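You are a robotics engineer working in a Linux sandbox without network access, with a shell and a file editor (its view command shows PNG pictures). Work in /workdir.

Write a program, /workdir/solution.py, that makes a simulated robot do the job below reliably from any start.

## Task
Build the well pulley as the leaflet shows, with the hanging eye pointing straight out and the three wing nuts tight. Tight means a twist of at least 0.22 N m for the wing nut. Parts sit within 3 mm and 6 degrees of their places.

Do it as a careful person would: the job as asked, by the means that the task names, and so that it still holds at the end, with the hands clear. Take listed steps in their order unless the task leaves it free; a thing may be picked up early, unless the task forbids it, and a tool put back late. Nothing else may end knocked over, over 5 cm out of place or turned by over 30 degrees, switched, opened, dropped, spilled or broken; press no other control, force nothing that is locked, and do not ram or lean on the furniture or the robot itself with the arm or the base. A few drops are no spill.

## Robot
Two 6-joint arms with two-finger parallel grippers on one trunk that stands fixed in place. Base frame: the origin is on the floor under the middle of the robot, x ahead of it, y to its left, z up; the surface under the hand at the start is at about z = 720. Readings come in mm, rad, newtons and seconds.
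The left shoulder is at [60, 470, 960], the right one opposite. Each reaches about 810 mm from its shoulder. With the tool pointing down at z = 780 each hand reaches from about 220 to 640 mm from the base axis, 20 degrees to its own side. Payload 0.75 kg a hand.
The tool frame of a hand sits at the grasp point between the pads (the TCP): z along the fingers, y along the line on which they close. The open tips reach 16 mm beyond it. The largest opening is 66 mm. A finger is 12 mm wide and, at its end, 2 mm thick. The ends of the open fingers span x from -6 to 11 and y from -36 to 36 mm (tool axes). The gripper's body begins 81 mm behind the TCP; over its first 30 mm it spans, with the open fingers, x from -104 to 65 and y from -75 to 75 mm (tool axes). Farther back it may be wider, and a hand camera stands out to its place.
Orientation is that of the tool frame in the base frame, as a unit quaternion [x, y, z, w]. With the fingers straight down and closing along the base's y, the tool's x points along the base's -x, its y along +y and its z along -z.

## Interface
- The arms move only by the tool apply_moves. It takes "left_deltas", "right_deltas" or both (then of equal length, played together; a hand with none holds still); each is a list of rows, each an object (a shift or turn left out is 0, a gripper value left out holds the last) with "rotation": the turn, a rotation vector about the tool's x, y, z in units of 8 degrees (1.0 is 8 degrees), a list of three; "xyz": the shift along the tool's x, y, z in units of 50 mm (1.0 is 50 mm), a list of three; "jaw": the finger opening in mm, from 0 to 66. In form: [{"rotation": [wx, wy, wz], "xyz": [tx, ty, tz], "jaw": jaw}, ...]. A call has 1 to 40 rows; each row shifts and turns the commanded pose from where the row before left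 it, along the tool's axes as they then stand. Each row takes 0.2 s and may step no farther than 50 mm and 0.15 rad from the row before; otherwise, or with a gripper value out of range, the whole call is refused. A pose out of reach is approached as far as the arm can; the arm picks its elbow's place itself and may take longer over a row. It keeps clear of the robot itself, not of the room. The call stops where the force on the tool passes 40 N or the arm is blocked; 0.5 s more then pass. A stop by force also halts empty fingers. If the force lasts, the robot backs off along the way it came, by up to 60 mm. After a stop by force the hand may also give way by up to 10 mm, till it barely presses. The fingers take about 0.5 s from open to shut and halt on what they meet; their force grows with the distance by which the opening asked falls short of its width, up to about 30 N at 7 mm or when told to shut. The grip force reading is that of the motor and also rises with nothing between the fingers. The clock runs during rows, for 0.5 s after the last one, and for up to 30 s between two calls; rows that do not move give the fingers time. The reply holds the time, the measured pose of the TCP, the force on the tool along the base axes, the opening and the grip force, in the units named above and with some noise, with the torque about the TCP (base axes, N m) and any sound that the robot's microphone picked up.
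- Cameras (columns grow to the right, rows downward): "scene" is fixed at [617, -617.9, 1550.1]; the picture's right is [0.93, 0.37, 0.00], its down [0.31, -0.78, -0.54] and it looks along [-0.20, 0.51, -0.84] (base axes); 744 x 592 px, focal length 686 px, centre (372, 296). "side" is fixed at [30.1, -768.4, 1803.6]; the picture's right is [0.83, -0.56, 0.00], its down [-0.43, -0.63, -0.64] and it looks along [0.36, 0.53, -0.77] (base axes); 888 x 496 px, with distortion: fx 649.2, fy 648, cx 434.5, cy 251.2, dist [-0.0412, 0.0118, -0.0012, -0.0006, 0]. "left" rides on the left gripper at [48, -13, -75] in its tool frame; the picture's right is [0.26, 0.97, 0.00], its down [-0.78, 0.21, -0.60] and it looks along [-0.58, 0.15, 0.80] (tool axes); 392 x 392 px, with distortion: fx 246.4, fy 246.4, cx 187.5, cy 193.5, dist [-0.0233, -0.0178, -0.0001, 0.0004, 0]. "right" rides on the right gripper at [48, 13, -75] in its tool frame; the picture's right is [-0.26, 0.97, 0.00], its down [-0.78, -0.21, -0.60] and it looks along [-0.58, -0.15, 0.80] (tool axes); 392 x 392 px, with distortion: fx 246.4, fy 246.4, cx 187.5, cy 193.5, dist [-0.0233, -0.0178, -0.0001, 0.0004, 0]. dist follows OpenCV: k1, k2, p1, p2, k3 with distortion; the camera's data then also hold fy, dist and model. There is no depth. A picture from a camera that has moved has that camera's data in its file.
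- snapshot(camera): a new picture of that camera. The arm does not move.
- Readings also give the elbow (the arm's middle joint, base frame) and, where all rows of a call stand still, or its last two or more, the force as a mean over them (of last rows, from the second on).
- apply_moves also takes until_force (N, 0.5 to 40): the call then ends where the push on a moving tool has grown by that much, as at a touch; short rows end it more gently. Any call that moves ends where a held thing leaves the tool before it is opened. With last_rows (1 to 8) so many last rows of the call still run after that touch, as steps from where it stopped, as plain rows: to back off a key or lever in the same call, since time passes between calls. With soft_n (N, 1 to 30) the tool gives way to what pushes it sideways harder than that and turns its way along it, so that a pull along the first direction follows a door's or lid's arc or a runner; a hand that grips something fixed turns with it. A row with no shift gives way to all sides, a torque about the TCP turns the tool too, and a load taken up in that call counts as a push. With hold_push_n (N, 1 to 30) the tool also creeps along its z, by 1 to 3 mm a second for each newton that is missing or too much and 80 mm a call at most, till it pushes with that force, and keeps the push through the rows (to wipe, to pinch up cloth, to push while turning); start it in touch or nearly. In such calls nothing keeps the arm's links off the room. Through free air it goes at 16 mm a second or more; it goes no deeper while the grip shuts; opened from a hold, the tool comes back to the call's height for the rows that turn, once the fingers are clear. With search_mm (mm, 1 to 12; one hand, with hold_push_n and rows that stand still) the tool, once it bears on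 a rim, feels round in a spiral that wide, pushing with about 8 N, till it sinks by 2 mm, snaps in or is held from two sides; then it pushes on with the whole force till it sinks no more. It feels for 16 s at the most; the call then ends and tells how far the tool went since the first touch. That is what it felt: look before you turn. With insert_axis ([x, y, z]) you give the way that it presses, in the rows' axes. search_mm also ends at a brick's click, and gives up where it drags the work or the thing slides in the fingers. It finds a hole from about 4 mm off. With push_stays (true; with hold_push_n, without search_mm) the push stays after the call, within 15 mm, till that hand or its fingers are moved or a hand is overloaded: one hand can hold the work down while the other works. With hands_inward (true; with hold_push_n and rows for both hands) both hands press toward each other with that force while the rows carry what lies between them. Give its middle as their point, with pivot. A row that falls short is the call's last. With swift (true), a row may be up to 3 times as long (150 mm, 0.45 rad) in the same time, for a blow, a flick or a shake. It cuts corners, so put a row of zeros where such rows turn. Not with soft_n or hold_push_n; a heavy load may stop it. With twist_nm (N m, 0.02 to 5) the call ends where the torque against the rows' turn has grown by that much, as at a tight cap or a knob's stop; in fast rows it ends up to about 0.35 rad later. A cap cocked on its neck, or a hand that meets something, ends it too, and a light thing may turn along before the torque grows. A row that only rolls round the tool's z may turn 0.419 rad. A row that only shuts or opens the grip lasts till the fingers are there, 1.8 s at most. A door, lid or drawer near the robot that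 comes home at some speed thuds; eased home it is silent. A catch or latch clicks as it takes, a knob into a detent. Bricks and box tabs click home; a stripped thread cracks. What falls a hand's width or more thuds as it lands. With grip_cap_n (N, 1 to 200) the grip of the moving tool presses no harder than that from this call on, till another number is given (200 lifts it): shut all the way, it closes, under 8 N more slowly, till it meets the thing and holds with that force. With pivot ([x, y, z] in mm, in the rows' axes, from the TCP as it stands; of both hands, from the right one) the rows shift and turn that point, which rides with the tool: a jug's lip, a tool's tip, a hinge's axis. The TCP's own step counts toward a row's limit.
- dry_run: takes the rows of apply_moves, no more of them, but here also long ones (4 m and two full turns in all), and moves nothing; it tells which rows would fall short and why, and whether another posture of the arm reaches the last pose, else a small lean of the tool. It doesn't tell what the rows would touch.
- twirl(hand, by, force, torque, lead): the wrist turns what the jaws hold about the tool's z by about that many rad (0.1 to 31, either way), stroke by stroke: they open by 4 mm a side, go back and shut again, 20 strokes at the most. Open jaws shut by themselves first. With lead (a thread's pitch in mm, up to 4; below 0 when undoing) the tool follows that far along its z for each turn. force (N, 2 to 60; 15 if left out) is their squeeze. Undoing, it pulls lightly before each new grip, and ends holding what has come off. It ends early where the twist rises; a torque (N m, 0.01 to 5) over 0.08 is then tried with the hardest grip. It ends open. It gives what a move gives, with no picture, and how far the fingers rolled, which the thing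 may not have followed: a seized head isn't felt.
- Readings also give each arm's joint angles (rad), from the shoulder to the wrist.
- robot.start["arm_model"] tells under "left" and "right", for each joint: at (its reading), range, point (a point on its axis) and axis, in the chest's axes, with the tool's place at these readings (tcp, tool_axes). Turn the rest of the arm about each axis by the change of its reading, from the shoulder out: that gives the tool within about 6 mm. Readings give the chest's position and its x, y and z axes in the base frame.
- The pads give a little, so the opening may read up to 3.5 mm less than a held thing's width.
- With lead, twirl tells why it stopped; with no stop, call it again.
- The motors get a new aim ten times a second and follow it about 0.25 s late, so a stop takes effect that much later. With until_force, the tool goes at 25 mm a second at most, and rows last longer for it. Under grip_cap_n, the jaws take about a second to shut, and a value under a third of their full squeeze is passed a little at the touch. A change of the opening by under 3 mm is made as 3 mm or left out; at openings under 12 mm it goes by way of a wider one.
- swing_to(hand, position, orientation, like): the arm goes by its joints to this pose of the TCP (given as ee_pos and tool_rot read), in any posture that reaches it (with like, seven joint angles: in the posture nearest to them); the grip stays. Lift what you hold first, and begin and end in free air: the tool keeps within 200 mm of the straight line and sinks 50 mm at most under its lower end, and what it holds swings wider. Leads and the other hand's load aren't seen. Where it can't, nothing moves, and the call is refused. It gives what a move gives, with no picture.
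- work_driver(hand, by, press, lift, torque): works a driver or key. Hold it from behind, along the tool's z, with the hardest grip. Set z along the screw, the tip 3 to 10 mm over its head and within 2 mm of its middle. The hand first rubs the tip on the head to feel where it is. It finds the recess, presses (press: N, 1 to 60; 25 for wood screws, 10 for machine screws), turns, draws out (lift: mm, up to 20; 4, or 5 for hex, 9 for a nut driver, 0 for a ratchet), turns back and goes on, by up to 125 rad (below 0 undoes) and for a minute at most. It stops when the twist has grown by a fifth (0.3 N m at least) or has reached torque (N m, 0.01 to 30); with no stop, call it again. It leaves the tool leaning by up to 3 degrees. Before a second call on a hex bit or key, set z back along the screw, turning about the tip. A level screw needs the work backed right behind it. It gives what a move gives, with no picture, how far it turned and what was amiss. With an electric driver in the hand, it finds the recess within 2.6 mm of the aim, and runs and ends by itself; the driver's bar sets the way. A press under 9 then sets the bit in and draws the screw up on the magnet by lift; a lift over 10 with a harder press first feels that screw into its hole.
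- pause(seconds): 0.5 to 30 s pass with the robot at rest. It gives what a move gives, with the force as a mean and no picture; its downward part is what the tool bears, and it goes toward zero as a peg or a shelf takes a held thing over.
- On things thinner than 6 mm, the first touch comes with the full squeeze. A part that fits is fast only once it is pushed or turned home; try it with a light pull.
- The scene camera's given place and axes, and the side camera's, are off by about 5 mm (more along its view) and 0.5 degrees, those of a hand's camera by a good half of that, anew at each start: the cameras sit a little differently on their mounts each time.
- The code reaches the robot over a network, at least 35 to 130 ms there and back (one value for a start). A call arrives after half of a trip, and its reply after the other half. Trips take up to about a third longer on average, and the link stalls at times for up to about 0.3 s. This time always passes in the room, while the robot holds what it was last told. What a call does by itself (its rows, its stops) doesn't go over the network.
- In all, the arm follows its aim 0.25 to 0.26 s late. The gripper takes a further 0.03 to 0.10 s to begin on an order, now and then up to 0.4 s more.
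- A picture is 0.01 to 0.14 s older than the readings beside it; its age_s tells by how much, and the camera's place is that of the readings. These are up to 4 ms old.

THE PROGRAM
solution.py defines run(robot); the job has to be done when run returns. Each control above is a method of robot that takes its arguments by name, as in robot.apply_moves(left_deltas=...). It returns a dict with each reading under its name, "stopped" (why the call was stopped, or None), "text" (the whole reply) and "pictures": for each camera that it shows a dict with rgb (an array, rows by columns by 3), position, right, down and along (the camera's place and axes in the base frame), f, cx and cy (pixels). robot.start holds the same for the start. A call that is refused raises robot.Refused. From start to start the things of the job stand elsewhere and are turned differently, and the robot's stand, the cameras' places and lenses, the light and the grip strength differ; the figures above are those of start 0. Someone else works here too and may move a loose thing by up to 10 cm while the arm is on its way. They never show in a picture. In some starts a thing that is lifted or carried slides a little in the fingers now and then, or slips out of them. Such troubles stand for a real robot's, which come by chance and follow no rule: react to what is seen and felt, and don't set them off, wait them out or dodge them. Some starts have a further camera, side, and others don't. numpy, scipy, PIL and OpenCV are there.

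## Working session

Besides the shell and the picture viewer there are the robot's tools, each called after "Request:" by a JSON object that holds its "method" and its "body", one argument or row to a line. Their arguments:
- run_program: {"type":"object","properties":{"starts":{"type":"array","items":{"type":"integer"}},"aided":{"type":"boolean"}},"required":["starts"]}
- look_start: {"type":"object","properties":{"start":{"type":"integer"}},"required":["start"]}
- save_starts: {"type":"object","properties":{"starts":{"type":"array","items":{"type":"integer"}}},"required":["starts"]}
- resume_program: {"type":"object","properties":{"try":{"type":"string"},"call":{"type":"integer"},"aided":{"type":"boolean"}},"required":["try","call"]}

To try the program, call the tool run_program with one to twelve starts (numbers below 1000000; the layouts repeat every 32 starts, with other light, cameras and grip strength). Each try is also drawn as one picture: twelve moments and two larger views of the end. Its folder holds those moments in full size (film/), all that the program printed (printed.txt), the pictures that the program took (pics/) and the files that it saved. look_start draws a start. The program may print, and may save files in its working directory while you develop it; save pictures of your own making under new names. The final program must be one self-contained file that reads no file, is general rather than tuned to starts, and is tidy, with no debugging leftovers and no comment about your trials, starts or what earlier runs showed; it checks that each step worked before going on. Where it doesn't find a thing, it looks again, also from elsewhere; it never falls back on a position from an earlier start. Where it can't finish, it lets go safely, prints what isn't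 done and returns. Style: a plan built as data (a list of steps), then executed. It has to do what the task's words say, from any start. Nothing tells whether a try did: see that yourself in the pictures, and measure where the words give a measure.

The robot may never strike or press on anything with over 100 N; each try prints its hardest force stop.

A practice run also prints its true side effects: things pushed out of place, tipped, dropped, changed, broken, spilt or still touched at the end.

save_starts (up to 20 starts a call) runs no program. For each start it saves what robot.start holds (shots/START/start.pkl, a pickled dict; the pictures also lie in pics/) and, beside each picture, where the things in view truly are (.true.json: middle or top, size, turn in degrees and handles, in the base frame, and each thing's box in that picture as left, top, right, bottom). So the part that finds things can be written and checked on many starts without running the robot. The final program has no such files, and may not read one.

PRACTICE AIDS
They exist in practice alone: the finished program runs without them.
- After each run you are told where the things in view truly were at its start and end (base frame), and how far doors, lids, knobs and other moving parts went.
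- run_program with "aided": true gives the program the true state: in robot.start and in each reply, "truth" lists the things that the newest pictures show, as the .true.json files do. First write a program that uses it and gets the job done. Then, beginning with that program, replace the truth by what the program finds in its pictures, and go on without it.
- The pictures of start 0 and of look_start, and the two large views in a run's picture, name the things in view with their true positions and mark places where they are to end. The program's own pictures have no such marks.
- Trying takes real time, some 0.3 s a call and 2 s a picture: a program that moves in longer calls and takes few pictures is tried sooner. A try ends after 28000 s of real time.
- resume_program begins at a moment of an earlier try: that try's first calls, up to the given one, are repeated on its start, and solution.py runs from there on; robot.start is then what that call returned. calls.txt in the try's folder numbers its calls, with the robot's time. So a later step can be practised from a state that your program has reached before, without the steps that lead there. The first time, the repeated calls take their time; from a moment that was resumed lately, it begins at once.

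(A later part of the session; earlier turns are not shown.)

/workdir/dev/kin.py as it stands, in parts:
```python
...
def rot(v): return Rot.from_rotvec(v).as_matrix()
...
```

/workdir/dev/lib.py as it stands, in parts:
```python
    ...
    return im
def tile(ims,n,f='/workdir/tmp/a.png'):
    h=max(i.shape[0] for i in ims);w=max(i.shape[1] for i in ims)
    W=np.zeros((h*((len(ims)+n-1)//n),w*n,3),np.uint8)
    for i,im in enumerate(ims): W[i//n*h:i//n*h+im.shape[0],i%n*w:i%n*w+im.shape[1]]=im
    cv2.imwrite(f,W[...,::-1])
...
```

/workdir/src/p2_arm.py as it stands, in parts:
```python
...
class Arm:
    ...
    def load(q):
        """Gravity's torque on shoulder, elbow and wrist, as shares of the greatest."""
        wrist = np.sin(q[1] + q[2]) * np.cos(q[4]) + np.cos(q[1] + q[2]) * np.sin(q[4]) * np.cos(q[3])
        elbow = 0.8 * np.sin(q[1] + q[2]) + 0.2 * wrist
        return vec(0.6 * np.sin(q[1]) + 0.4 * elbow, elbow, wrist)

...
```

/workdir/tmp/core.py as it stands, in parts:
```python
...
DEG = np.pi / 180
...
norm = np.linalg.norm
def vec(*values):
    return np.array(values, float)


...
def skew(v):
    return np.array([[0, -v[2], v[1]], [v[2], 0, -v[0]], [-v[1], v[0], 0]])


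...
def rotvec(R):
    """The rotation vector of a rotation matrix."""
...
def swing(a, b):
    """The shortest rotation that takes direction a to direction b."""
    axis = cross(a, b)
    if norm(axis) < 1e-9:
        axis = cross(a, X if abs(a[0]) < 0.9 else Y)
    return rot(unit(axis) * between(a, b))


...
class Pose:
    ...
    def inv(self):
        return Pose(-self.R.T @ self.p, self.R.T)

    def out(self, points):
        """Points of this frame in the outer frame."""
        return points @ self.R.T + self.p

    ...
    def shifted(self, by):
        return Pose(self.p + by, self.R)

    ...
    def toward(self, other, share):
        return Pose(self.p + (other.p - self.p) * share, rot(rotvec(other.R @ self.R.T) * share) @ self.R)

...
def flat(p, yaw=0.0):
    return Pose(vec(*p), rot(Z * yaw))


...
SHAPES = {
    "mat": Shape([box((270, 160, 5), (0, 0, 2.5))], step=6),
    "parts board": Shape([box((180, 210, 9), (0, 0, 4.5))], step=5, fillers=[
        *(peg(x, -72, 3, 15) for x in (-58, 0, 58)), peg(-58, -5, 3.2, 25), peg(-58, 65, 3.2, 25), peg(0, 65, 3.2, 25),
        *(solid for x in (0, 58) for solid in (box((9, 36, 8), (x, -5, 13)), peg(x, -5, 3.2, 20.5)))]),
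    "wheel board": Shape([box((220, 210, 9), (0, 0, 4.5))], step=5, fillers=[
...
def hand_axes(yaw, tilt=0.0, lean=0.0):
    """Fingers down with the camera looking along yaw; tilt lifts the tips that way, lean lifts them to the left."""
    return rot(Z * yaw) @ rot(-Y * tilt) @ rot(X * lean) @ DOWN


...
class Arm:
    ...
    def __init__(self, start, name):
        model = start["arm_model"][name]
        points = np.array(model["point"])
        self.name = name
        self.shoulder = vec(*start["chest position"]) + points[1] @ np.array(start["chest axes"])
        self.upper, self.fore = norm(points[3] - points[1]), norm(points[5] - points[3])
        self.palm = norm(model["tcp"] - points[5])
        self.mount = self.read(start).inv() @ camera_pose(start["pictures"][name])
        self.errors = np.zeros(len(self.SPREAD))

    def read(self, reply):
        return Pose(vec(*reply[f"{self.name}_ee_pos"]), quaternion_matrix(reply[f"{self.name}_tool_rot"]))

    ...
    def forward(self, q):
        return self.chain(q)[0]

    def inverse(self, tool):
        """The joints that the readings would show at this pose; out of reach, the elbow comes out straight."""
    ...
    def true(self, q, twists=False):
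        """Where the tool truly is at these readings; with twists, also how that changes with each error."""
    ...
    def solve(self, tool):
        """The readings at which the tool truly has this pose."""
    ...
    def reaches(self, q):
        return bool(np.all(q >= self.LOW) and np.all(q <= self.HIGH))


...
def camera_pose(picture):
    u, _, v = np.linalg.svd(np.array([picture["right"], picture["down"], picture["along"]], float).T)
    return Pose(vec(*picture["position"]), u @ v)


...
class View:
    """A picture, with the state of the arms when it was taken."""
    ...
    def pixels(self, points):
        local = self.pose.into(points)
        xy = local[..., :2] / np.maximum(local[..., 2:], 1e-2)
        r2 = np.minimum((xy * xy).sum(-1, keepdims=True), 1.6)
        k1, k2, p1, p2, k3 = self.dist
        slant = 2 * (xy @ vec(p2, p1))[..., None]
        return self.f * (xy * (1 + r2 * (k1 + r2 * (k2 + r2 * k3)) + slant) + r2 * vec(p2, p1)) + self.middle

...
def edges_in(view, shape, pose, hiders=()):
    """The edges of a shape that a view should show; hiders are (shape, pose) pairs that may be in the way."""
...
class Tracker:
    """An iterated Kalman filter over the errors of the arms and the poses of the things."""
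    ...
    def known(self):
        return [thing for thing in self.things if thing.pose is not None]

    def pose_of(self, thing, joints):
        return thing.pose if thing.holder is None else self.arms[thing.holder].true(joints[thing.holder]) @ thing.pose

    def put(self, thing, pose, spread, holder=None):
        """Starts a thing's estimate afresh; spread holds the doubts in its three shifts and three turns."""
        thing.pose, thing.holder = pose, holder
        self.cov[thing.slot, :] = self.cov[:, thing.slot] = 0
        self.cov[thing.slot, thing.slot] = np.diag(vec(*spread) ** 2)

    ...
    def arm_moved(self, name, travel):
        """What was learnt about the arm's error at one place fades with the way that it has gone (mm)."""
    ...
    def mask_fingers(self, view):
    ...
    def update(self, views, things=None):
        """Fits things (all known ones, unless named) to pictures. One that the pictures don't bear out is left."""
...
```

View /workdir/start0/pics/000_scene.png

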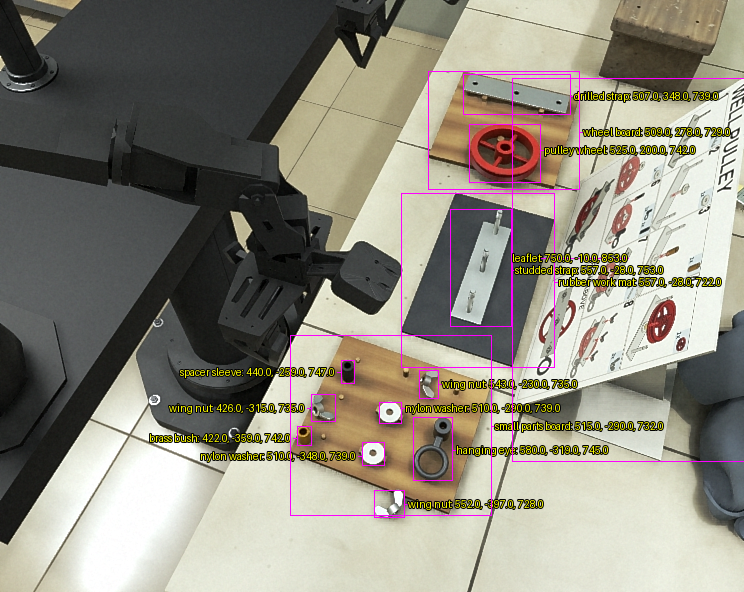

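```bash
cd /workdir; cat tmp/truths.py; python3 -c "
import sys; sys.path.insert(0,'tmp')
import pickle
st=pickle.load(open('runs/006_start21/log.pkl','rb'))[0][1]
for t in st['truth']: print(t)
"; cat solution.py | head -80; cat runs/007_start21/calls.txt | head -30
```

```text
import json,collections
def truth(s):
    seen={}
    for cam in ('scene','side','left','right'):
        d=json.load(open(f'/workdir/shots/{s}/pics/000_{cam}.true.json'))
        for x in d['things']:
            seen[(x['name'],tuple(x['centre']))]=x
    return list(seen.values())
if __name__=='__main__':
  for s in range(32):
    T=truth(s)
    def g(n): return [x for x in T if x['name']==n]
    f=lambda x:f"({x['centre'][0]:.0f},{x['centre'][1]:.0f},{x['centre'][2]:.0f} y{x['yaw']:.0f} t{x['tilt']})"
    print(s,'strap',f(g('studded strap')[0]),'board',f(g('small parts board')[0]),'leaf',*[(x['centre'][:2],x['yaw']) for x in g('leaflet')],'wheel',f(g('pulley wheel')[0]),'ds',f(g('drilled strap')[0]))
    print('    bush',*map(f,g('brass bush')),'sleeve',*map(f,g('spacer sleeve')),'eye',*map(f,g('hanging eye')),'nuts',*map(f,g('wing nut')), 'W',*[x['centre'][2] for x in g('nylon washer')])
{'name': 'studded strap', 'centre': [465.0, -25.0, 753.0], 'size': [180.0, 44.0, 55.0], 'yaw': -90.0, 'tilt': 0, 'foot_top_z': [725.0, 780.0]}
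{'name': 'nylon washer', 'centre': [410.0, -290.0, 739.0], 'size': [28.0, 28.0, 4.0], 'yaw': -90.0, 'tilt': 0, 'foot_top_z': [737.0, 741.0]}
{'name': 'nylon washer', 'centre': [410.0, -348.0, 739.0], 'size': [28.0, 28.0, 4.0], 'yaw': -90.0, 'tilt': 0, 'foot_top_z': [737.0, 741.0]}
{'name': 'brass bush', 'centre': [504.0, -192.0, 733.0], 'size': [16.0, 16.0, 27.0], 'yaw': 145.0, 'tilt': 0, 'foot_top_z': [720.0, 747.0]}
{'name': 'pulley wheel', 'centre': [426.0, 184.0, 742.0], 'size': [112.0, 112.0, 26.0], 'yaw': 115.0, 'tilt': 1, 'foot_top_z': [727.0, 757.0]}
{'name': 'spacer sleeve', 'centre': [418.0, -208.0, 747.0], 'size': [16.0, 16.0, 35.0], 'yaw': 124.0, 'tilt': 0, 'foot_top_z': [729.0, 764.0]}
{'name': 'hanging eye', 'centre': [480.0, -319.0, 745.0], 'size': [78.0, 48.0, 35.0], 'yaw': -90.0, 'tilt': 5, 'foot_top_z': [724.0, 766.0]}
{'name': 'drilled strap', 'centre': [430.0, 329.0, 739.0], 'size': [180.0, 44.0, 4.0], 'yaw': 0.0, 'tilt': 0, 'foot_top_z': [737.0, 741.0]}
{'name': 'wing nut', 'centre': [343.0, -232.0, 739.0], 'size': [40.0, 16.0, 20.0], 'yaw': -90.0, 'tilt': 0, 'foot_top_z': [729.0, 749.0]}
{'name': 'wing nut', 'centre': [370.0, -356.0, 735.0], 'size': [40.0, 16.0, 20.0], 'yaw': 85.0, 'tilt': 117, 'foot_top_z': [723.0, 747.0]}
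{'name': 'wing nut', 'centre': [462.0, -401.0, 726.0], 'size': [40.0, 16.0, 20.0], 'yaw': 44.0, 'tilt': 117, 'foot_top_z': [714.0, 738.0]}
{'name': 'rubber work mat', 'centre': [465.0, -25.0, 722.0], 'size': [270.0, 160.0, 5.0], 'yaw': -90.0, 'tilt': 0, 'foot_top_z': [720.0, 725.0]}
{'name': 'wheel board', 'centre': [430.0, 259.0, 729.0], 'size': [220.0, 210.0, 19.0], 'yaw': -90.0, 'tilt': 0, 'foot_top_z': [720.0, 739.0]}
{'name': 'small parts board', 'centre': [415.0, -290.0, 732.0], 'size': [180.0, 210.0, 25.0], 'yaw': -90.0, 'tilt': 0, 'foot_top_z': [720.0, 745.0]}
{'name': 'leaflet', 'centre': [650.0, -10.0, 853.0], 'size': [420.0, 193.0, 265.0], 'yaw': -90.0, 'tilt': 0, 'foot_top_z': [720.0, 985.0]}
{'name': 'blue t-shirt', 'centre': [463.0, -656.0, 765.0], 'corners': [[544.0, -561.0, 725.0], [418.0, -538.0, 730.0], [376.0, -741.0, 788.0], [558.0, -759.0, 735.0]], 'top_z': 861.0, 'own_corners': [[563.0, -700.0, 722.0], [530.0, -681.0, 721.0], [560.0, -616.0, 750.0], [560.0, -631.0, 724.0]], 'lies_open': 0.12, 'neck': [405.0, -634.0, 798.0]}
import numpy as np
from scipy.spatial.transform import Rotation as Rot
def rot(v): return Rot.from_rotvec(v).as_matrix()
def logr(R): return Rot.from_matrix(R).as_rotvec()
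J6=[0,1,3,4,5,6]
class Arm:
    def __init__(s,start,h):
        m=start['arm_model'][h]; c=np.array(start['chest position']); A=np.array(start['chest axes']).T
        s.at=np.array(m['at'])[J6]; s.pt=np.array(m['point'])[J6]@A.T+c; s.ax=np.array(m['axis'])[J6]@A.T
        s.ax/=np.linalg.norm(s.ax,axis=1)[:,None]
        s.p=A@np.array(m['tcp'])+c; R=A@np.array(m['tool_axes']).T
        u,_,v=np.linalg.svd(R); s.R=u@v
    def fk(s,q,jac=False):
        R=np.eye(3);t=np.zeros(3);P=[];X=[]
        for i in range(6):
            P.append(R@s.pt[i]+t);X.append(R@s.ax[i])
            Ri=rot(s.ax[i]*(q[i]-s.at[i]))
            t=t+R@(s.pt[i]-Ri@s.pt[i]);R=R@Ri
        p=R@s.p+t;R=R@s.R
        if not jac: return p,R
        P=np.array(P);X=np.array(X)
        return p,R,np.vstack([np.cross(X,p-P).T,X.T]),P,X
    def ik(s,p,R,q):
        q=np.array(q,float)
        for i in range(30):
            p1,R1,J,_,_=s.fk(q,True)
            e=np.r_[p-p1,logr(R@R1.T)]
            q=q+np.linalg.solve(J,e)
            if np.abs(e).max()<1e-6:break
        return q
import pickle,time
LOG=[]
np.set_printoptions(precision=1,suppress=True,linewidth=200)
def run(robot):
    st=robot.start
    cmd={h:(np.array(st[h+'_ee_pos'],float),Rot.from_quat(st[h+'_tool_rot']).as_matrix()) for h in ('left','right')}
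    A={h:Arm(st,h) for h in cmd}
    h='right';K=A[h]
    def go(qs,**kw):
        rows=[]
        for q in qs:
            p,R=K.fk(q);p0,R0=cmd[h]
            rows.append({'xyz':(R0.T@(p-p0)/50).tolist(),'rotation':(logr(R0.T@R)/np.radians(8)).tolist()});cmd[h]=(p,R)
        r=robot.apply_moves(**{h+'_deltas':rows},**kw)
        return r
    D=np.diag([-1.,1,-1])
    def ori(yaw,tilt=0): return Rot.from_euler('z',yaw,degrees=True).as_matrix()@Rot.from_euler('y',-tilt,degrees=True).as_matrix()@D
    q0=K.ik(*cmd[h],np.array(st[h+'_joint angles'])[J6])
    P=np.array([440,-110,870.]);R=ori(45);q=K.ik(P,R,q0)
    go(np.linspace(q0,q,14)[1:])
    Jm=K.fk(q,True)[2];F=rot(np.array([0,0,np.radians(43.5)]))
    def err(r): return F.T@(np.array(r[h+'_ee_pos'])-P)
    back=np.radians([1,-3,1.6,1.5,1.5,1.5])
    print('A: same approach, fast')
    for i in range(6):
        go([q+back]*2);print(err(go([q]*3)),end='')
    for nm,d in(('radial',[1,0,0]),('tangent',[0,1,0])):
        print('\nB: 0.3 mm increments',nm)
        for i in range(8):
            q1=K.ik(P+F@d*.3*i,R,q)
            go([q1+back]*2);print(err(go([q1]*3)),end='')
    print('\nC: slow approach')
    for i in range(4):
        go([q+back]*2);print(err(go(list(np.linspace(q+back,q,8))+[q]*2)),end='')
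    print('\nD: decaying dither')
    amp=np.radians([.3,1.3,.7,.5,.5,.5])
    for i in range(8):
        q1=K.ik(P+F@[0,1,0]*.3*i,R,q)
        print(err(go([q1+amp*a for a in (1.4,-1.25,1.1,-.95,.8,-.6,0,0)])),end='')
    print('\nE: descent in 2 mm steps')
    go([q+back]*2);go([q]*3)
    for i in range(12): print(err(go([K.ik(P-[0,0,2*i],R,q)]*2)),end='')
    print('\nF: creep in 0.4 mm steps tangent')
    q2=K.ik(P-[0,0,22],R,q)
    for i in range(16): print(err(go([K.ik(P-[0,0,22]-F@[0,.4*i,0],R,q)])),end='')
    print('\nG: until_force')
    r=go([K.ik(P-[0,0,22+i*10],R,q) for i in range(1,12)],until_force=4);print(r['text'].split('left_ee')[0],r['stopped'],err(r),r[h+'_ft_force'])
    for i in range(2): r=robot.apply_moves(right_deltas=[{}]*2);print(err(r),r[h+'_ft_force'])
    for i in range(8): r=robot.apply_moves(right_deltas=[{'xyz':[0,0,-.1]}]);print(err(r),r[h+'_ft_force'][2],end='')
1 3.2 s apply_moves
2 4.1 s apply_moves
3 5.3 s apply_moves
4 6.3 s apply_moves
5 7.4 s apply_moves
6 8.4 s apply_moves
7 9.6 s apply_moves
8 10.5 s apply_moves
9 11.7 s apply_moves
10 12.7 s apply_moves
11 13.8 s apply_moves
12 14.8 s apply_moves
13 15.9 s apply_moves
14 16.9 s apply_moves
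15 18.1 s apply_moves
16 19.0 s apply_moves
17 20.2 s apply_moves
18 21.1 s apply_moves
19 22.3 s apply_moves
20 23.3 s apply_moves
21 24.4 s apply_moves
22 25.4 s apply_moves
23 26.6 s apply_moves
24 27.5 s apply_moves
25 28.7 s apply_moves
26 29.7 s apply_moves
27 30.8 s apply_moves
28 31.8 s apply_moves
29 33.0 s apply_moves
30 33.9 s apply_moves
```

```bash
cd /workdir; cat > src/p4_motion.py <<'EOF'


# -------------------------------------------------------------------------------------------------------- motion

class Trouble(Exception):
    """A step went wrong; the message says what was seen or felt."""


class Hand(Arm):
    """An arm with its command. Friction leaves each joint short of its aim, so the aim is made to lead it."""

    FRICTION = vec(0.14, 1.1, 0.45, 0.2, 0.2, 0.2) * DEG
    SCATTER = vec(0.03, 0.12, 0.08, 0.08, 0.06, 0.1) * DEG
    LEAST_STEP = vec(0.012, 0.05, 0.05, 0.04, 0.035, 0.1) * DEG

    def __init__(self, start, name):
        super().__init__(start, name)
        self.command = self.read(start)
        self.q = self.inverse(self.command)
        self.aim = self.q.copy()
        self.way = np.zeros(6)                              # the direction in which each joint was last sent
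        self.drag = np.c_[np.zeros(6), self.FRICTION]       # for each joint: the lead's middle and its half width
        self.drag_cov = np.array([np.diag([(0.3 * DEG + 0.2 * f) ** 2, (0.2 * f) ** 2]) for f in self.FRICTION])
        self.width = start[f"{name}_grip_width"]
        self.force = vec(*start[f"{name}_ft_force"])
        self.torque = vec(*start[f"{name}_wrist_torque"])

    @property
    def tool(self):
        return self.true(self.q)

    def lead(self, q, way):
        return self.drag[:, 0] + self.drag[:, 1] * way + vec(0, -0.8 * DEG * self.load(q)[0], 0, 0, 0, 0)

    def learn(self, sent, travel):
        """Learns the leads from where the joints that were sent have come to rest in free air."""
        misses = self.aim - self.q - self.lead(self.q, self.way)
        for j in np.flatnonzero(sent):
            cov, row = self.drag_cov[j], vec(1, self.way[j])
            cov[0, 0] += self.SCATTER[j] ** 2 * (0.7 + travel / 20)
            gain = cov @ row / (row @ cov @ row + self.SCATTER[j] ** 2)
            self.drag[j] += gain * np.clip(misses[j], -1.5 * DEG, 1.5 * DEG)
            cov -= np.outer(gain, row @ cov)
        self.drag[:, 1] = np.clip(self.drag[:, 1], 0.4 * self.FRICTION, 2 * self.FRICTION)

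    def aims_for(self, path):
        """The aims that make the joints follow a path, and which joints it moves."""
        aims, aim, here, sent = [], self.aim, self.q.copy(), np.zeros(6, bool)
        for q in path:
            moves = np.abs(q - here) > self.LEAST_STEP
            self.way[moves] = np.sign(q - here)[moves]
            here[moves] = q[moves]
            aim = np.where(moves, np.clip(q + self.lead(q, self.way), self.LOW - 0.04, self.HIGH + 0.025), aim)
            aims.append(aim)
            sent |= moves
        return aims, sent

    def rows_for(self, aims):
        """The rows that take the command through these aims."""
        rows = []
        for aim in aims:
            step = self.command.inv() @ self.forward(aim)
            roll_only = np.abs(aim - self.aim)[:5].max() < 1e-9
            count = int(max(norm(step.p) / 44, norm(rotvec(step.R)) / (0.41 if roll_only else 0.14))) + 1
            for between_aim in np.linspace(self.aim, aim, count + 1)[1:]:
                pose = self.forward(between_aim)
                step, self.command = self.command.inv() @ pose, pose
                rows.append({"xyz": (step.p / 50).round(6).tolist(),
                             "rotation": (rotvec(step.R) / (8 * DEG)).round(6).tolist()})
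            self.aim = aim
        return rows

    def restart(self):
        """After a call that ended early, the command lies about where the tool is."""
        self.aim, self.way = self.q.copy(), np.zeros(6)
        self.command = self.forward(self.q)
        self.drag_cov[:, 0, 0] += (0.5 * self.FRICTION) ** 2

    def correction(self, goal, point, slack):
        """Joints that bring a point of the tool to its place at goal, sparing the stiff joints where they can.

        Slack is the error that matters little: sideways, in height and in angle.
        """
        tool, twists = self.true(self.q, twists=True)
        jacobian = twists[:, :6].copy()
        jacobian[:3] -= skew(tool.R @ point) @ jacobian[3:]
        weights = 1 / np.repeat(slack, (2, 1, 3))
        error = np.r_[goal.out(point) - tool.out(point), rotvec(goal.R @ tool.R.T)] * weights
        jacobian *= weights[:, None]
        used = np.ones(6, bool)
        for _ in range(6):
            step = np.zeros(6)
            a = jacobian[:, used]
            step[used] = np.linalg.solve(a.T @ a + np.diag((0.1 * DEG / self.FRICTION[used]) ** -2 / (5 * DEG) ** 2 / 50), a.T @ error)
            least = self.LEAST_STEP * np.where(step * self.way < 0, vec(1.5, 3, 3, 1.5, 1.5, 2), 1.01)
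            short = np.where(used, np.abs(step) / least, np.inf)
            if short.min() >= 1:
                break
            used[short.argmin()] = False
        return self.q + step * used


class Rig:
    """The robot with its two hands and what is known of the room."""

    def __init__(self, robot, kinds):
        self.robot = robot
        self.hands = {name: Hand(robot.start, name) for name in ("left", "right")}
        self.left, self.right = self.hands.values()
        self.tracker = Tracker(self.hands, kinds)
        self.reply = robot.start

    def joints(self):
        return {name: hand.q for name, hand in self.hands.items()}

    def where(self, thing):
        return self.tracker.pose_of(thing, self.joints())

    def _note_joints(self, hand, q):
        before, after = hand.forward(hand.q), hand.forward(q)
        hand.q = q
        travel = norm(after.p - before.p) + 100 * norm(rotvec(after.R @ before.R.T))
        self.tracker.arm_moved(hand.name, travel)
        return travel

    def note(self, reply):
        self.reply = reply
        for name, hand in self.hands.items():
            hand.width = reply[f"{name}_grip_width"]
            hand.force, hand.torque = vec(*reply[f"{name}_ft_force"]), vec(*reply[f"{name}_wrist_torque"])
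            hand.travel = self._note_joints(hand, hand.inverse(hand.read(reply)))

    def send(self, hand, rows, **options):
        for first in range(0, len(rows), 40):
            self.note(self.robot.apply_moves(**{f"{hand.name}_deltas": rows[first:first + 40]}, **options))
            if self.reply["stopped"]:
                hand.restart()
                raise Trouble(f"the {hand.name} hand stopped: {self.reply['stopped']}")

    def follow(self, hand, path, jaw=None, rest=1, free=True):
        """Takes the joints along a path, a row for each of its points. In free air the leads are learnt."""
        aims, sent = hand.aims_for(path)
        rows = hand.rows_for(aims) + [{} for _ in range(rest)]
        if jaw is not None:
            rows[0]["jaw"] = float(jaw)
        self.send(hand, rows)
        if free:
            hand.learn(sent, hand.travel)

    def straight(self, hand, goal, pace=20.0, **options):
        """Takes the tool in a straight line to a true pose, at about pace mm a row."""
        start = hand.tool
        length = norm(goal.p - start.p) + 200 * norm(rotvec(goal.R @ start.R.T))
        self.follow(hand, [hand.solve(start.toward(goal, share)) for share in eased(length / pace)], **options)

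    def settle(self, hand, goal, point=Z * 14, within=(0.4, 1.0), tries=8):
        """Corrects the tool till a point of it is within so many mm of its place, sideways and in height."""
        for attempt in range(tries + 1):
            miss = hand.tool.out(point) - goal.out(point)
            turned = norm(rotvec(goal.R @ hand.tool.R.T))
            if norm(miss[:2]) < within[0] and abs(miss[2]) < within[1] and turned < 2 * DEG:
                return True
            if attempt < tries:
                self.follow(hand, [hand.correction(goal, point, (within[0] / 2, within[1], 0.8 * DEG))])
        return False

    def set_jaw(self, hand, width, **options):
        self.send(hand, [{"jaw": float(width)}, {}], **options)

    def view(self, hand):
        picture = self.robot.snapshot(camera=hand.name)["pictures"][hand.name]
        self._note_joints(hand, hand.inverse(camera_pose(picture) @ hand.mount.inv()))
        view = View(hand.name, picture, self.joints(), {name: each.width for name, each in self.hands.items()})
        self.tracker.mask_fingers(view)
        return view

    def look(self, hand, things=None):
        view = self.view(hand)
        self.tracker.update([view], things)
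        return view


def eased(steps):
    """Shares of a way, from the first step to 1, with shorter steps at both ends."""
    if steps < 2.5:
        return np.linspace(0, 1, int(steps) + 2)[1:]
    t = np.linspace(0, 1, int(steps * 1.3) + 3)[1:]
    return 0.4 * t + 0.6 * t * t * (3 - 2 * t)
EOF
cat > dev/harness.py <<'EOF'
# development harness: imported by the throw-away solution.py
import pickle,os,time,sys,io
import core
from core import *
np.set_printoptions(precision=1,suppress=True,linewidth=200)
KIND={'rubber work mat':('mat',2),'small parts board':('parts board',12),'wheel board':('wheel board',9),'studded strap':('studded strap',28),'drilled strap':('drilled strap',2),'nylon washer':('washer',2),'brass bush':('bush',13),'spacer sleeve':('sleeve',18),'pulley wheel':('wheel',13),'hanging eye':('eye',0),'wing nut':('nut',10)}
class Spy:
    """counts calls and logs replies"""
    def __init__(s,robot,n=0):
        s.r=robot;s.start=robot.start;s.Refused=robot.Refused;s.n=n;s.log=[]
    def __getattr__(s,k):
        f=getattr(s.r,k)
        def g(**kw):
            r=f(**kw);s.n+=1
            s.log.append((s.n,k,kw,{a:b for a,b in r.items() if a!='pictures'}))
            if 'truth' in r: s.truth=r['truth']
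            return r
        return g
class P(pickle.Pickler):
    def persistent_id(s,o):
        for k,v in SHAPES.items():
            if o is v: return k
        if isinstance(o,Spy): return '@robot'
class U(pickle.Unpickler):
    robot=None
    def persistent_load(s,k): return s.robot if k=='@robot' else SHAPES[k]
def save(rig,name,*extra):
    with open(f'cp_{name}.pkl','wb') as f: P(f).dump((rig.robot.n,rig,extra))
    print('checkpoint',name,'call',rig.robot.n)
def load(path,robot=None):
    u=U(open(path,'rb'));u.robot=Spy(robot) if robot else None
    n,rig,extra=u.load()
    if robot: rig.robot.n=n
    return (rig,*extra)
def truth_things(robot):
    seen={}
    return [t for t in robot.start['truth'] if t['name'] in KIND]
def from_truth(robot,cls=None):
    robot=Spy(robot);T=truth_things(robot)
    rig=(cls or Rig)(robot,[KIND[t['name']][0] for t in T])
    for th,t in zip(rig.tracker.things,T):
        if t['tilt']>1: continue
        p=vec(*t['centre']);p[2]=t['foot_top_z'][0] if t['tilt']==0 else p[2]-KIND[t['name']][1]
        rig.tracker.put(th,flat(p,t['yaw']*DEG),(1,1,.1,.001,.001,.01) if t['tilt']==0 else (1,1,1,.02,.02,.02))
    return rig
def kind(rig,k): return [t for t in rig.tracker.things if t.kind==k]
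def overlay(v,pairs,z=2,roi=None,mask=False):
    im=cv2.resize(v.rgb,None,fx=z,fy=z,interpolation=cv2.INTER_CUBIC)
    if mask: im[cv2.resize(v.free,im.shape[1::-1],interpolation=0)==0,2]=120
    for i,(sh,p) in enumerate(pairs):
        e=edges_in(v,sh,p,[x for j,x in enumerate(pairs) if j!=i])
        for x,y in np.rint((e.pixels+.5)*z-.5).astype(int): im[y:y+1,x:x+2]=(0,255,0)
    if roi is not None:
        c,h=roi;u=np.clip(np.rint(v.pixels(np.array(c,float))*z).astype(int),h,np.array(im.shape[1::-1])-h);im=im[u[1]-h:u[1]+h,u[0]-h:u[0]+h]
    return im
def tile(ims,n,f='/workdir/tmp/a.png'):
    h=max(i.shape[0] for i in ims);w=max(i.shape[1] for i in ims)
    W=np.zeros((h*((len(ims)+n-1)//n),w*n,3),np.uint8)
    for i,im in enumerate(ims): W[i//n*h:i//n*h+im.shape[0],i%n*w:i%n*w+im.shape[1]]=im
    cv2.imwrite(f,W[...,::-1])
SHOTS=[]
def shot(rig,hand,things=None,fit=True):
    v=rig.look(hand,things) if fit else rig.view(hand)
    pairs=[(t.kind,rig.where(t)) for t in rig.tracker.known()]
    v._ridges=None;del v.colour
    SHOTS.append((v,pairs,hand.tool))
    return v
def dump(rig):
    pickle.dump((SHOTS,rig.robot.log),open('shots.pkl','wb'))
def tr(rig,name): return [(t['centre'],t['yaw'],t['tilt']) for t in rig.robot.truth if name in t['name']]
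def joint_move(rig,hand,goal,**kw):
    q=hand.solve(goal);assert hand.reaches(q),q
    n=np.abs((q-hand.q)*vec(550,550,400,200,200,150)).max()/28
    rig.follow(hand,[hand.q+(q-hand.q)*s for s in eased(n)],**kw)
EOF
cat > dev/mk.sh <<'EOF'
#!/bin/bash
# mk.sh experiment.py : builds a throw-away solution.py that imports the core from a build folder
cd /workdir
B=tmp/b$(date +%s); mkdir -p $B
cat src/p*.py > $B/core.py; cp dev/harness.py $B/
cp $B/core.py tmp/core.py
( echo "import sys; sys.path.insert(0,'/workdir/$B')"; echo "from harness import *"; cat $1 ) > solution.py
python3 -c "import ast;ast.parse(open('solution.py').read())" && python3 solution.py
EOF
chmod +x dev/mk.sh; mkdir -p exp
cat > exp/e1.py <<'EOF'
def run(robot):
    rig=from_truth(robot);R=rig.right;robot=rig.robot
    try:
        base=kind(rig,'studded strap')[0];nut=[t for t in kind(rig,'nut') if t.pose is not None][0]
        for p,yaw,tilt in (((400,-300,880),0,0),((440,-250,860),50,-10),((420,-150,860),40,0),((400,-290,830),90,0),((350,-232,810),0,0)):
            joint_move(rig,R,Pose(vec(*p),hand_axes(yaw*DEG,tilt*DEG)),jaw=56);shot(rig,R)
        print('errors',R.errors[:6]/DEG,R.errors[9:12],'nut',nut.pose.p,nut.pose.yaw/DEG,nut.support)
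        def grasp(h): return Pose(nut.pose.p+Z*h,hand_axes(nut.pose.yaw+np.pi/2))@Pose(-vec(2.5,0,16),np.eye(3))
        for h in (45,28,8):
            rig.straight(R,grasp(h),10);n=robot.n;e0=R.tool.p-grasp(h).p
            ok=rig.settle(R,grasp(h));print(h,'first',e0,ok,robot.n-n,R.tool.p-grasp(h).p,R.drag[:,1]/DEG*10);shot(rig,R)
        save(rig,'pre')
        rig.set_jaw(R,0);print('width',R.width,rig.reply['right_finger_force'],R.tool.p-grasp(8).p)
        rig.tracker.put(nut,R.tool.inv()@nut.pose,(1,1,1,.05,.05,.05),'right');shot(rig,R)
        rig.straight(R,grasp(8).shifted(Z*0) if 0 else R.tool.shifted(Z*70),10);shot(rig,R);print('width',R.width,'in hand',nut.pose.p,nut.pose.axis*100,nut.support,tr(rig,'nut'))
        top=lambda h:base.pose.out(vec(75,0,55+h))
        def place(h,yaw=0):
            held=nut.pose;R0=hand_axes(yaw);R1=swing(R0@held.axis,Z)@R0
            return Pose(top(h)-R1@held.p,R1)
        for h in (30,12,4):
            rig.straight(R,place(h),15);n=robot.n;e0=R.tool.p-place(h).p
            ok=rig.settle(R,place(h),nut.pose.p);print(h,'first',e0,ok,robot.n-n,R.tool.p-place(h).p);shot(rig,R);print(nut.pose.p,nut.pose.axis*100,base.pose.p,tr(rig,'nut'))
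        save(rig,'over')
    finally: dump(rig)
EOF
dev/mk.sh exp/e1.py
```

```text
(no output)
```

Request:
{"method": "run_program", "body": {
  "starts": [21],
  "aided": true
}}

```text
start 21: the program ran to its end; ended at 64 s after 60 calls; force stops 0; side effects: wing nut is still touched; picture: runs/008_start21/film.png
truly, at the start (base frame, mm): studded strap middle [465.0, -25.0, 753.0], turned -90.0 degrees; nylon washer middle [410.0, -290.0, 739.0], turned -90.0 degrees; nylon washer middle [410.0, -348.0, 739.0], turned -90.0 degrees; brass bush middle [504.0, -192.0, 733.0], turned 145.0 degrees; pulley wheel middle [426.0, 184.0, 742.0], turned 115.0 degrees; spacer sleeve middle [418.0, -208.0, 747.0], turned 124.0 degrees; hanging eye middle [480.0, -319.0, 745.0], turned -90.0 degrees; drilled strap middle [430.0, 329.0, 739.0], turned 0.0 degrees; wing nut middle [343.0, -232.0, 739.0], turned -90.0 degrees; wing nut middle [370.0, -356.0, 735.0], turned 85.0 degrees; wing nut middle [462.0, -401.0, 726.0], turned 44.0 degrees; rubber work mat middle [465.0, -25.0, 722.0], turned -90.0 degrees; wheel board middle [430.0, 259.0, 729.0], turned -90.0 degrees; small parts board middle [415.0, -290.0, 732.0], turned -90.0 degrees; leaflet middle [650.0, -10.0, 853.0], turned -90.0 degrees; blue t-shirt middle [463.0, -656.0, 765.0], its own corners (two of the hem, then the upper outer ends) [[563.0, -700.0, 722.0], [530.0, -681.0, 721.0], [560.0, -616.0, 750.0], [560.0, -631.0, 724.0]], the middle of its top edge [405.0, -634.0, 798.0], 12% lying open
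truly, at the end (base frame, mm): studded strap middle [465.0, -25.0, 753.0], turned -90.0 degrees; nylon washer middle [410.0, -348.0, 739.0], turned -90.0 degrees; brass bush middle [504.0, -192.0, 733.0], turned 145.0 degrees; pulley wheel middle [426.0, 184.0, 742.0], turned 115.0 degrees; spacer sleeve middle [418.0, -208.0, 747.0], turned 124.0 degrees; hanging eye middle [480.0, -319.0, 745.0], turned -90.0 degrees; drilled strap middle [430.0, 329.0, 739.0], turned 0.0 degrees; wing nut middle [464.0, -100.0, 797.0], turned -89.0 degrees; wing nut middle [370.0, -356.0, 735.0], turned 85.0 degrees; wing nut middle [462.0, -401.0, 726.0], turned 44.0 degrees; rubber work mat middle [465.0, -25.0, 722.0], turned -90.0 degrees; leaflet middle [650.0, -10.0, 853.0], turned -90.0 degrees; small parts board middle [415.0, -290.0, 732.0], turned -90.0 degrees; wheel board middle [430.0, 259.0, 729.0], turned -90.0 degrees; grey cloth middle [886.0, -135.0, 827.0], its own corners [[982.0, 6.0, 838.0], [921.0, -191.0, 825.0], [926.0, -318.0, 723.0], [799.0, -70.0, 760.0]], 20% lying open; clear tub lid middle [909.0, -66.0, 828.0], turned -90.0 degrees
errors [-1.2  0.3 -0.3  2.4  2.1 -0.1] [ 2.4 -0.4 -0.1] nut [ 342.7 -231.9  729. ] -90.12063237795837 0.8305241831918957
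45 first [-0.3  1.8  0.1] True 6 [-0.3  0.2  0.6] [ 1.1 10.2  3.9  1.3  1.6  1.9]
28 first [-1.4 -1.5  0.8] True 5 [ 0.1  0.  -0.8] [ 1.1 10.5  3.9  1.3  1.9  1.9]
8 first [1.1 0.4 1.9] True 2 [-0.3 -0.  -0.5] [ 1.1 10.8  3.9  1.2  1.8  1.9]
checkpoint pre call 29
width 38.9 32.8 [-0.2 -0.1 -0.4]
width 38.9 in hand [ 1.8 -1.  24.6] [  -2.6    1.3 -100. ] 0.8618846208476885 [([342.0, -233.0, 807.0], -90.0, 0), ([370.0, -356.0, 735.0], 85.0, 117), ([462.0, -401.0, 726.0], 44.0, 117)]
30 first [-0.5  0.6  0. ] True 5 [-0.2  0.2 -0.5]
[ 1.8 -1.1 24.8] [  -2.2    1.1 -100. ] [465.4 -24.6 725. ] [([464.0, -98.0, 821.0], -89.0, 2), ([370.0, -356.0, 735.0], 85.0, 117), ([462.0, -401.0, 726.0], 44.0, 117)]
12 first [ 0.6 -0.6  3.2] False 8 [-1.1 -1.7 -2.7]
[ 1.8 -1.  24.8] [  -2.1    1.1 -100. ] [465.4 -24.6 725. ] [([463.0, -101.0, 802.0], -89.0, 1), ([370.0, -356.0, 735.0], 85.0, 117), ([462.0, -401.0, 726.0], 44.0, 117)]
4 first [1.3 0.1 0.7] False 8 [-0.3 -0.6  0.5]
[ 1.8 -1.  24.8] [  -2.1    1.1 -100. ] [465.4 -24.5 724.9] [([464.0, -100.0, 797.0], -89.0, 1), ([370.0, -356.0, 735.0], 85.0, 117), ([462.0, -401.0, 726.0], 44.0, 117)]
checkpoint over call 60
```

```bash
cd /workdir; cat > dev/rv.py <<'EOF'
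import sys;sys.path[:0]=['/workdir/tmp','/workdir/dev']
from harness import *
import glob
def last(n=None):
    return sorted(glob.glob(f'/workdir/runs/{n or "*"}*'))[-1]
def shots(d): return pickle.load(open(d+'/shots.pkl','rb'))
def show(S,idx,z=2,n=3,half=None,pairs=True,pt=vec(2,0,20)):
    tile([overlay(S[i][0],[(SHAPES[k],p) for k,p in S[i][1]] if pairs else [],z,(S[i][2].out(pt),half) if half else None) for i in idx],n)
EOF
cat > tmp/x.py <<'EOF'
import sys;sys.path.insert(0,'/workdir/dev')
from rv import *
d=last();S,L=shots(d)
st=pickle.load(open('/workdir/runs/006_start21/log.pkl','rb'))[0][1]
H=Hand(st,'right');cmd=H.command
np.set_printoptions(precision=2)
pa=pq=H.q
for n,k,kw,r in L:
    if k!='apply_moves': continue
    for row in kw['right_deltas']:
        cmd=cmd@Pose(vec(*row.get('xyz',(0,0,0)))*50,rot(vec(*row.get('rotation',(0,0,0)))*8*DEG))
    a=H.inverse(cmd);q=H.inverse(H.read(r))
    print(n,len(kw['right_deltas']),'da',(a-pa)/DEG,'dq',(q-pq)/DEG,'lead',(a-q)/DEG) if n>10 else 0;pa,pq=a,q
show(S,[4,7,8,9,11,12],z=3,half=240)
EOF
python3 tmp/x.py
```

```text
11 4 da [ 0.62  2.25  1.47  0.87 -3.87  0.32] dq [ 0.83  2.34  1.28  0.63 -3.8   0.73] lead [ 0.07  0.48  0.66  0.73 -0.42 -0.36]
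12 2 da [-0.44  0.    0.   -0.42  0.52 -0.63] dq [-0.26  0.04  0.19 -0.14 -0.   -0.62] lead [-0.11  0.45  0.48  0.44  0.1  -0.38]
13 2 da [ 0.32  0.    0.    0.   -0.62  0.55] dq [ 0.07  0.09 -0.09 -0.23 -0.33  0.36] lead [ 0.15  0.36  0.57  0.68 -0.19 -0.19]
14 2 da [ 0.02 -2.02  0.05  0.29  0.59 -0.  ] dq [ 0.17 -0.11  0.12  0.2   0.49  0.35] lead [-0.01 -1.55  0.5   0.76 -0.09 -0.55]
15 2 da [-0.37 -0.1  -0.    0.07 -0.55 -0.42] dq [-0.09 -0.03  0.04 -0.08 -0.59 -0.01] lead [-0.29 -1.63  0.45  0.92 -0.05 -0.95]
16 2 da [-0.07 -0.08  0.    0.1   0.41 -0.29] dq [-0.12 -0.11  0.1   0.25  0.17 -0.44] lead [-0.23 -1.6   0.36  0.76  0.19 -0.81]
17 2 da [ 0.3  -0.    0.   -0.42 -0.47 -0.  ] dq [ 0.27 -0.13 -0.03 -0.62  0.06  0.28] lead [-0.21 -1.47  0.38  0.96 -0.33 -1.09]
19 3 da [-0.4   4.59 -0.    0.54 -2.46 -0.  ] dq [-0.35  2.53  0.08  0.58 -1.94 -0.37] lead [-0.26  0.6   0.31  0.92 -0.86 -0.72]
20 2 da [ 0.23  0.09  0.    0.   -0.51 -0.  ] dq [ 0.03  0.28 -0.1  -0.24 -0.67  0.35] lead [-0.07  0.4   0.4   1.17 -0.7  -1.07]
21 2 da [ 0.01 -0.    0.    0.02 -0.   -0.06] dq [-0.05 -0.02  0.06  0.15 -0.13 -0.28] lead [-0.01  0.42  0.34  1.05 -0.57 -0.85]
22 2 da [ 0.07 -0.    0.   -0.    0.   -0.  ] dq [ 0.01  0.02 -0.01 -0.   -0.01  0.01] lead [ 0.05  0.4   0.36  1.05 -0.56 -0.87]
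23 2 da [ 0.05 -0.    0.   -0.    0.29  0.  ] dq [ 0.01  0.01  0.02 -0.   -0.02  0.01] lead [ 0.09  0.39  0.34  1.05 -0.24 -0.88]
24 2 da [ 0.04 -2.15  0.   -0.    0.15  0.  ] dq [ 0.07 -0.03  0.   -0.01  0.03  0.19] lead [ 0.06 -1.73  0.33  1.05 -0.12 -1.07]
26 3 da [-0.23  5.16  0.   -0.32 -3.35 -0.  ] dq [ 0.01  2.7   0.03 -0.3  -2.98 -0.12] lead [-0.18  0.73  0.31  1.03 -0.5  -0.94]
27 2 da [-0.02  0.22  0.    0.43  0.    0.  ] dq [-0.01  0.29  0.07 -0.04 -0.36  0.5 ] lead [-0.19  0.66  0.24  1.5  -0.14 -1.44]
28 2 da [ 0.   -0.    0.    0.17  0.22  0.16] dq [-0.06  0.08 -0.05  0.55  0.32 -0.17] lead [-0.13  0.58  0.29  1.12 -0.24 -1.12]
30 2 da [0. 0. 0. 0. 0. 0.] dq [-0.18  0.05 -0.02  0.44  0.06 -0.65] lead [ 0.04  0.53  0.31  0.68 -0.3  -0.46]
32 12 da [  0.09 -12.25  -1.71   0.22  11.42   0.03] dq [  0.11 -10.08  -1.     0.19  11.07  -0.16] lead [ 0.02 -1.64 -0.4   0.71  0.06 -0.27]
34 19 da [  2.79  29.62 -53.19  -1.2   23.94   2.87] dq [  2.71  27.74 -53.34  -0.8   24.16   2.42] lead [ 0.1   0.24 -0.24  0.31 -0.16  0.19]
35 2 da [ 0.07  0.   -0.   -0.4  -0.    0.46] dq [ 0.12  0.2  -0.31 -0.62  0.19  0.66] lead [ 0.05  0.03  0.06  0.53 -0.35 -0.01]
36 2 da [ 0.   -2.25  0.98  0.27 -0.56  0.  ] dq [ 0.06  0.08  0.06  0.08 -0.22  0.16] lead [-0.01 -2.3   0.98  0.72 -0.69 -0.17]
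37 2 da [-0.25 -0.25  0.32  0.11 -0.11 -0.52] dq [-0.   -0.09  0.37 -0.   -0.12 -0.1 ] lead [-0.26 -2.46  0.93  0.84 -0.68 -0.59]
38 2 da [-0.07 -0.18  0.05  0.07 -0.05 -0.14] dq [-0.03 -0.26  0.62 -0.   -0.52 -0.  ] lead [-0.3  -2.38  0.36  0.91 -0.21 -0.73]
39 2 da [-0.05 -0.04 -1.23  0.07  0.6  -0.13] dq [-0.08 -0.03 -0.45  0.21  0.3  -0.63] lead [-0.27 -2.39 -0.42  0.77  0.09 -0.23]
41 3 da [-0.    3.87  1.34 -0.44 -2.02  0.7 ] dq [-0.08  1.14  0.61 -0.32 -1.66  0.69] lead [-0.19  0.33  0.31  0.65 -0.27 -0.22]
42 2 da [ 0.2   0.3  -1.05  0.36 -0.   -0.62] dq [ 0.01  0.9  -1.32  0.37  0.58 -0.38] lead [ 0.01 -0.27  0.58  0.64 -0.85 -0.45]
43 2 da [ 0.   -2.52  1.38 -0.3   0.09 -0.  ] dq [ 0.04 -0.33  1.37 -0.29 -0.49 -0.28] lead [-0.03 -2.46  0.59  0.62 -0.27 -0.17]
44 2 da [-0.   -0.16 -0.72  0.   -0.2   0.58] dq [ 0.01 -0.03 -0.61  0.    0.17  0.67] lead [-0.04 -2.58  0.48  0.62 -0.64 -0.26]
45 2 da [-0.   -0.07  0.88 -0.   -0.19  0.  ] dq [-0.01 -0.42  1.1   0.07 -0.77  0.01] lead [-0.03 -2.24  0.26  0.54 -0.07 -0.27]
46 2 da [-0.    2.53 -1.07  0.    0.76 -0.68] dq [ 0.01  0.31 -1.11 -0.07  1.2  -0.36] lead [-0.04 -0.02  0.29  0.61 -0.5  -0.59]
47 2 da [-0.24 -0.    0.76  0.29 -0.81  0.  ] dq [-0.03  0.12 -0.14  0.1  -0.55 -0.05] lead [-0.25 -0.14  1.19  0.8  -0.76 -0.54]
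48 2 da [-0.   -0.    0.09  0.    0.49 -0.  ] dq [-0.01 -0.05  0.25 -0.01 -0.04  0.  ] lead [-0.25 -0.09  1.03  0.81 -0.23 -0.54]
49 2 da [-0.   -0.    0.13  0.    0.   -0.  ] dq [-0.06  0.1   0.48  0.07 -0.01 -0.07] lead [-0.18 -0.19  0.68  0.74 -0.22 -0.47]
51 2 da [ 0.23  0.83 -0.55 -0.26 -1.23  0.47] dq [-0.03  0.5   0.06 -0.09 -1.29  0.05] lead [ 0.08  0.14  0.07  0.57 -0.16 -0.05]
52 2 da [ 0.06  0.09 -0.1   0.    0.59  0.09] dq [ 0.01  0.53 -0.66 -0.02  1.1   0.1 ] lead [ 0.12 -0.31  0.63  0.59 -0.67 -0.06]
53 2 da [ 0.06 -2.51  0.79 -0.   -0.63  0.  ] dq [ 0.12  0.01  0.02 -0.09 -0.26  0.16] lead [ 0.06 -2.82  1.4   0.68 -1.04 -0.22]
54 2 da [-0.   -0.24  0.29  0.   -0.23 -0.  ] dq [ 0.06 -0.26  0.57 -0.1  -0.55  0.12] lead [ 0.01 -2.8   1.12  0.77 -0.72 -0.34]
55 2 da [-0.3  -0.08  0.    0.28  0.   -0.43] dq [-0.   -0.06  0.12 -0.   -0.06  0.  ] lead [-0.29 -2.82  1.    1.06 -0.66 -0.77]
56 2 da [-0.06 -0.03 -0.64  0.12  0.38 -0.14] dq [-0.13 -0.33  0.02  0.2  -0.01 -0.21] lead [-0.22 -2.52  0.35  0.98 -0.27 -0.69]
57 2 da [ 0.29  2.5  -0.12 -0.    0.11  0.  ] dq [ 0.01  0.1  -0.02  0.09 -0.16 -0.25] lead [ 0.07 -0.12  0.25  0.88  0.   -0.45]
58 2 da [ 0.01  0.1  -0.12 -0.23  0.22  0.4 ] dq [-0.02 -0.02  0.02  0.17  0.49 -0.09] lead [ 0.09  0.01  0.11  0.49 -0.27  0.05]
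59 2 da [ 0.02  0.11 -0.13 -0.14 -0.4   0.18] dq [ 0.09 -0.05  0.14 -0.45 -0.33  0.38] lead [ 0.02  0.17 -0.16  0.8  -0.34 -0.16]
```

View /workdir/tmp/a.png

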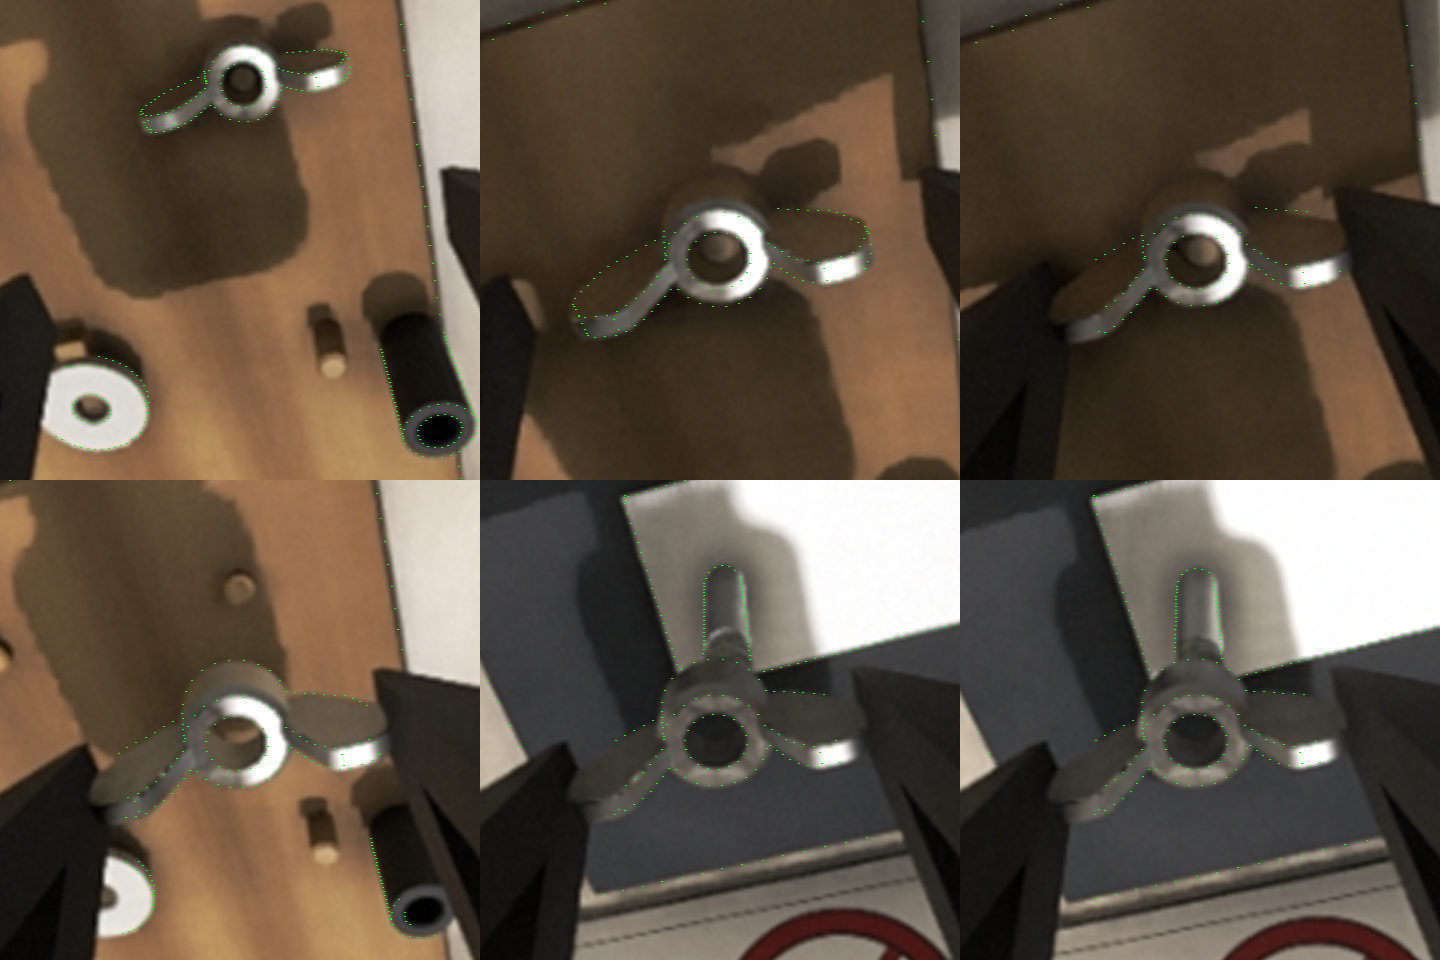

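```bash
cd /workdir; cat > exp/e2.py <<'EOF'
def run(robot):
    rig=from_truth(robot);R=rig.right;robot=rig.robot
    np.set_printoptions(precision=2)
    try:
        joint_move(rig,R,Pose(vec(440,-120,860),hand_axes(0)))
        def step(tag,d,rest=1):
            q=R.q;t=R.forward(q)
            rig.send(R,R.rows_for([R.aim+vec(*d)*DEG])+[{}]*rest if d is not None else [{}]*2)
            print(tag,'dq',(R.q-q)/DEG,'lead',(R.aim-R.q)/DEG,'dp',R.forward(R.q).p-t.p)
        for i in range(4): step('zero',None)
        for i in range(6): step('tiny',np.eye(6)[0]*.002*(-1)**i)
        for j in (0,4,5,1):
            for i in range(8): step(f'j{j}',np.eye(6)[j]*.15)
        for i in range(4): step('big',np.eye(6)[0]*2*(-1)**i,4)
    finally: dump(rig)
EOF
dev/mk.sh exp/e2.py
```

```text
(no output)
```

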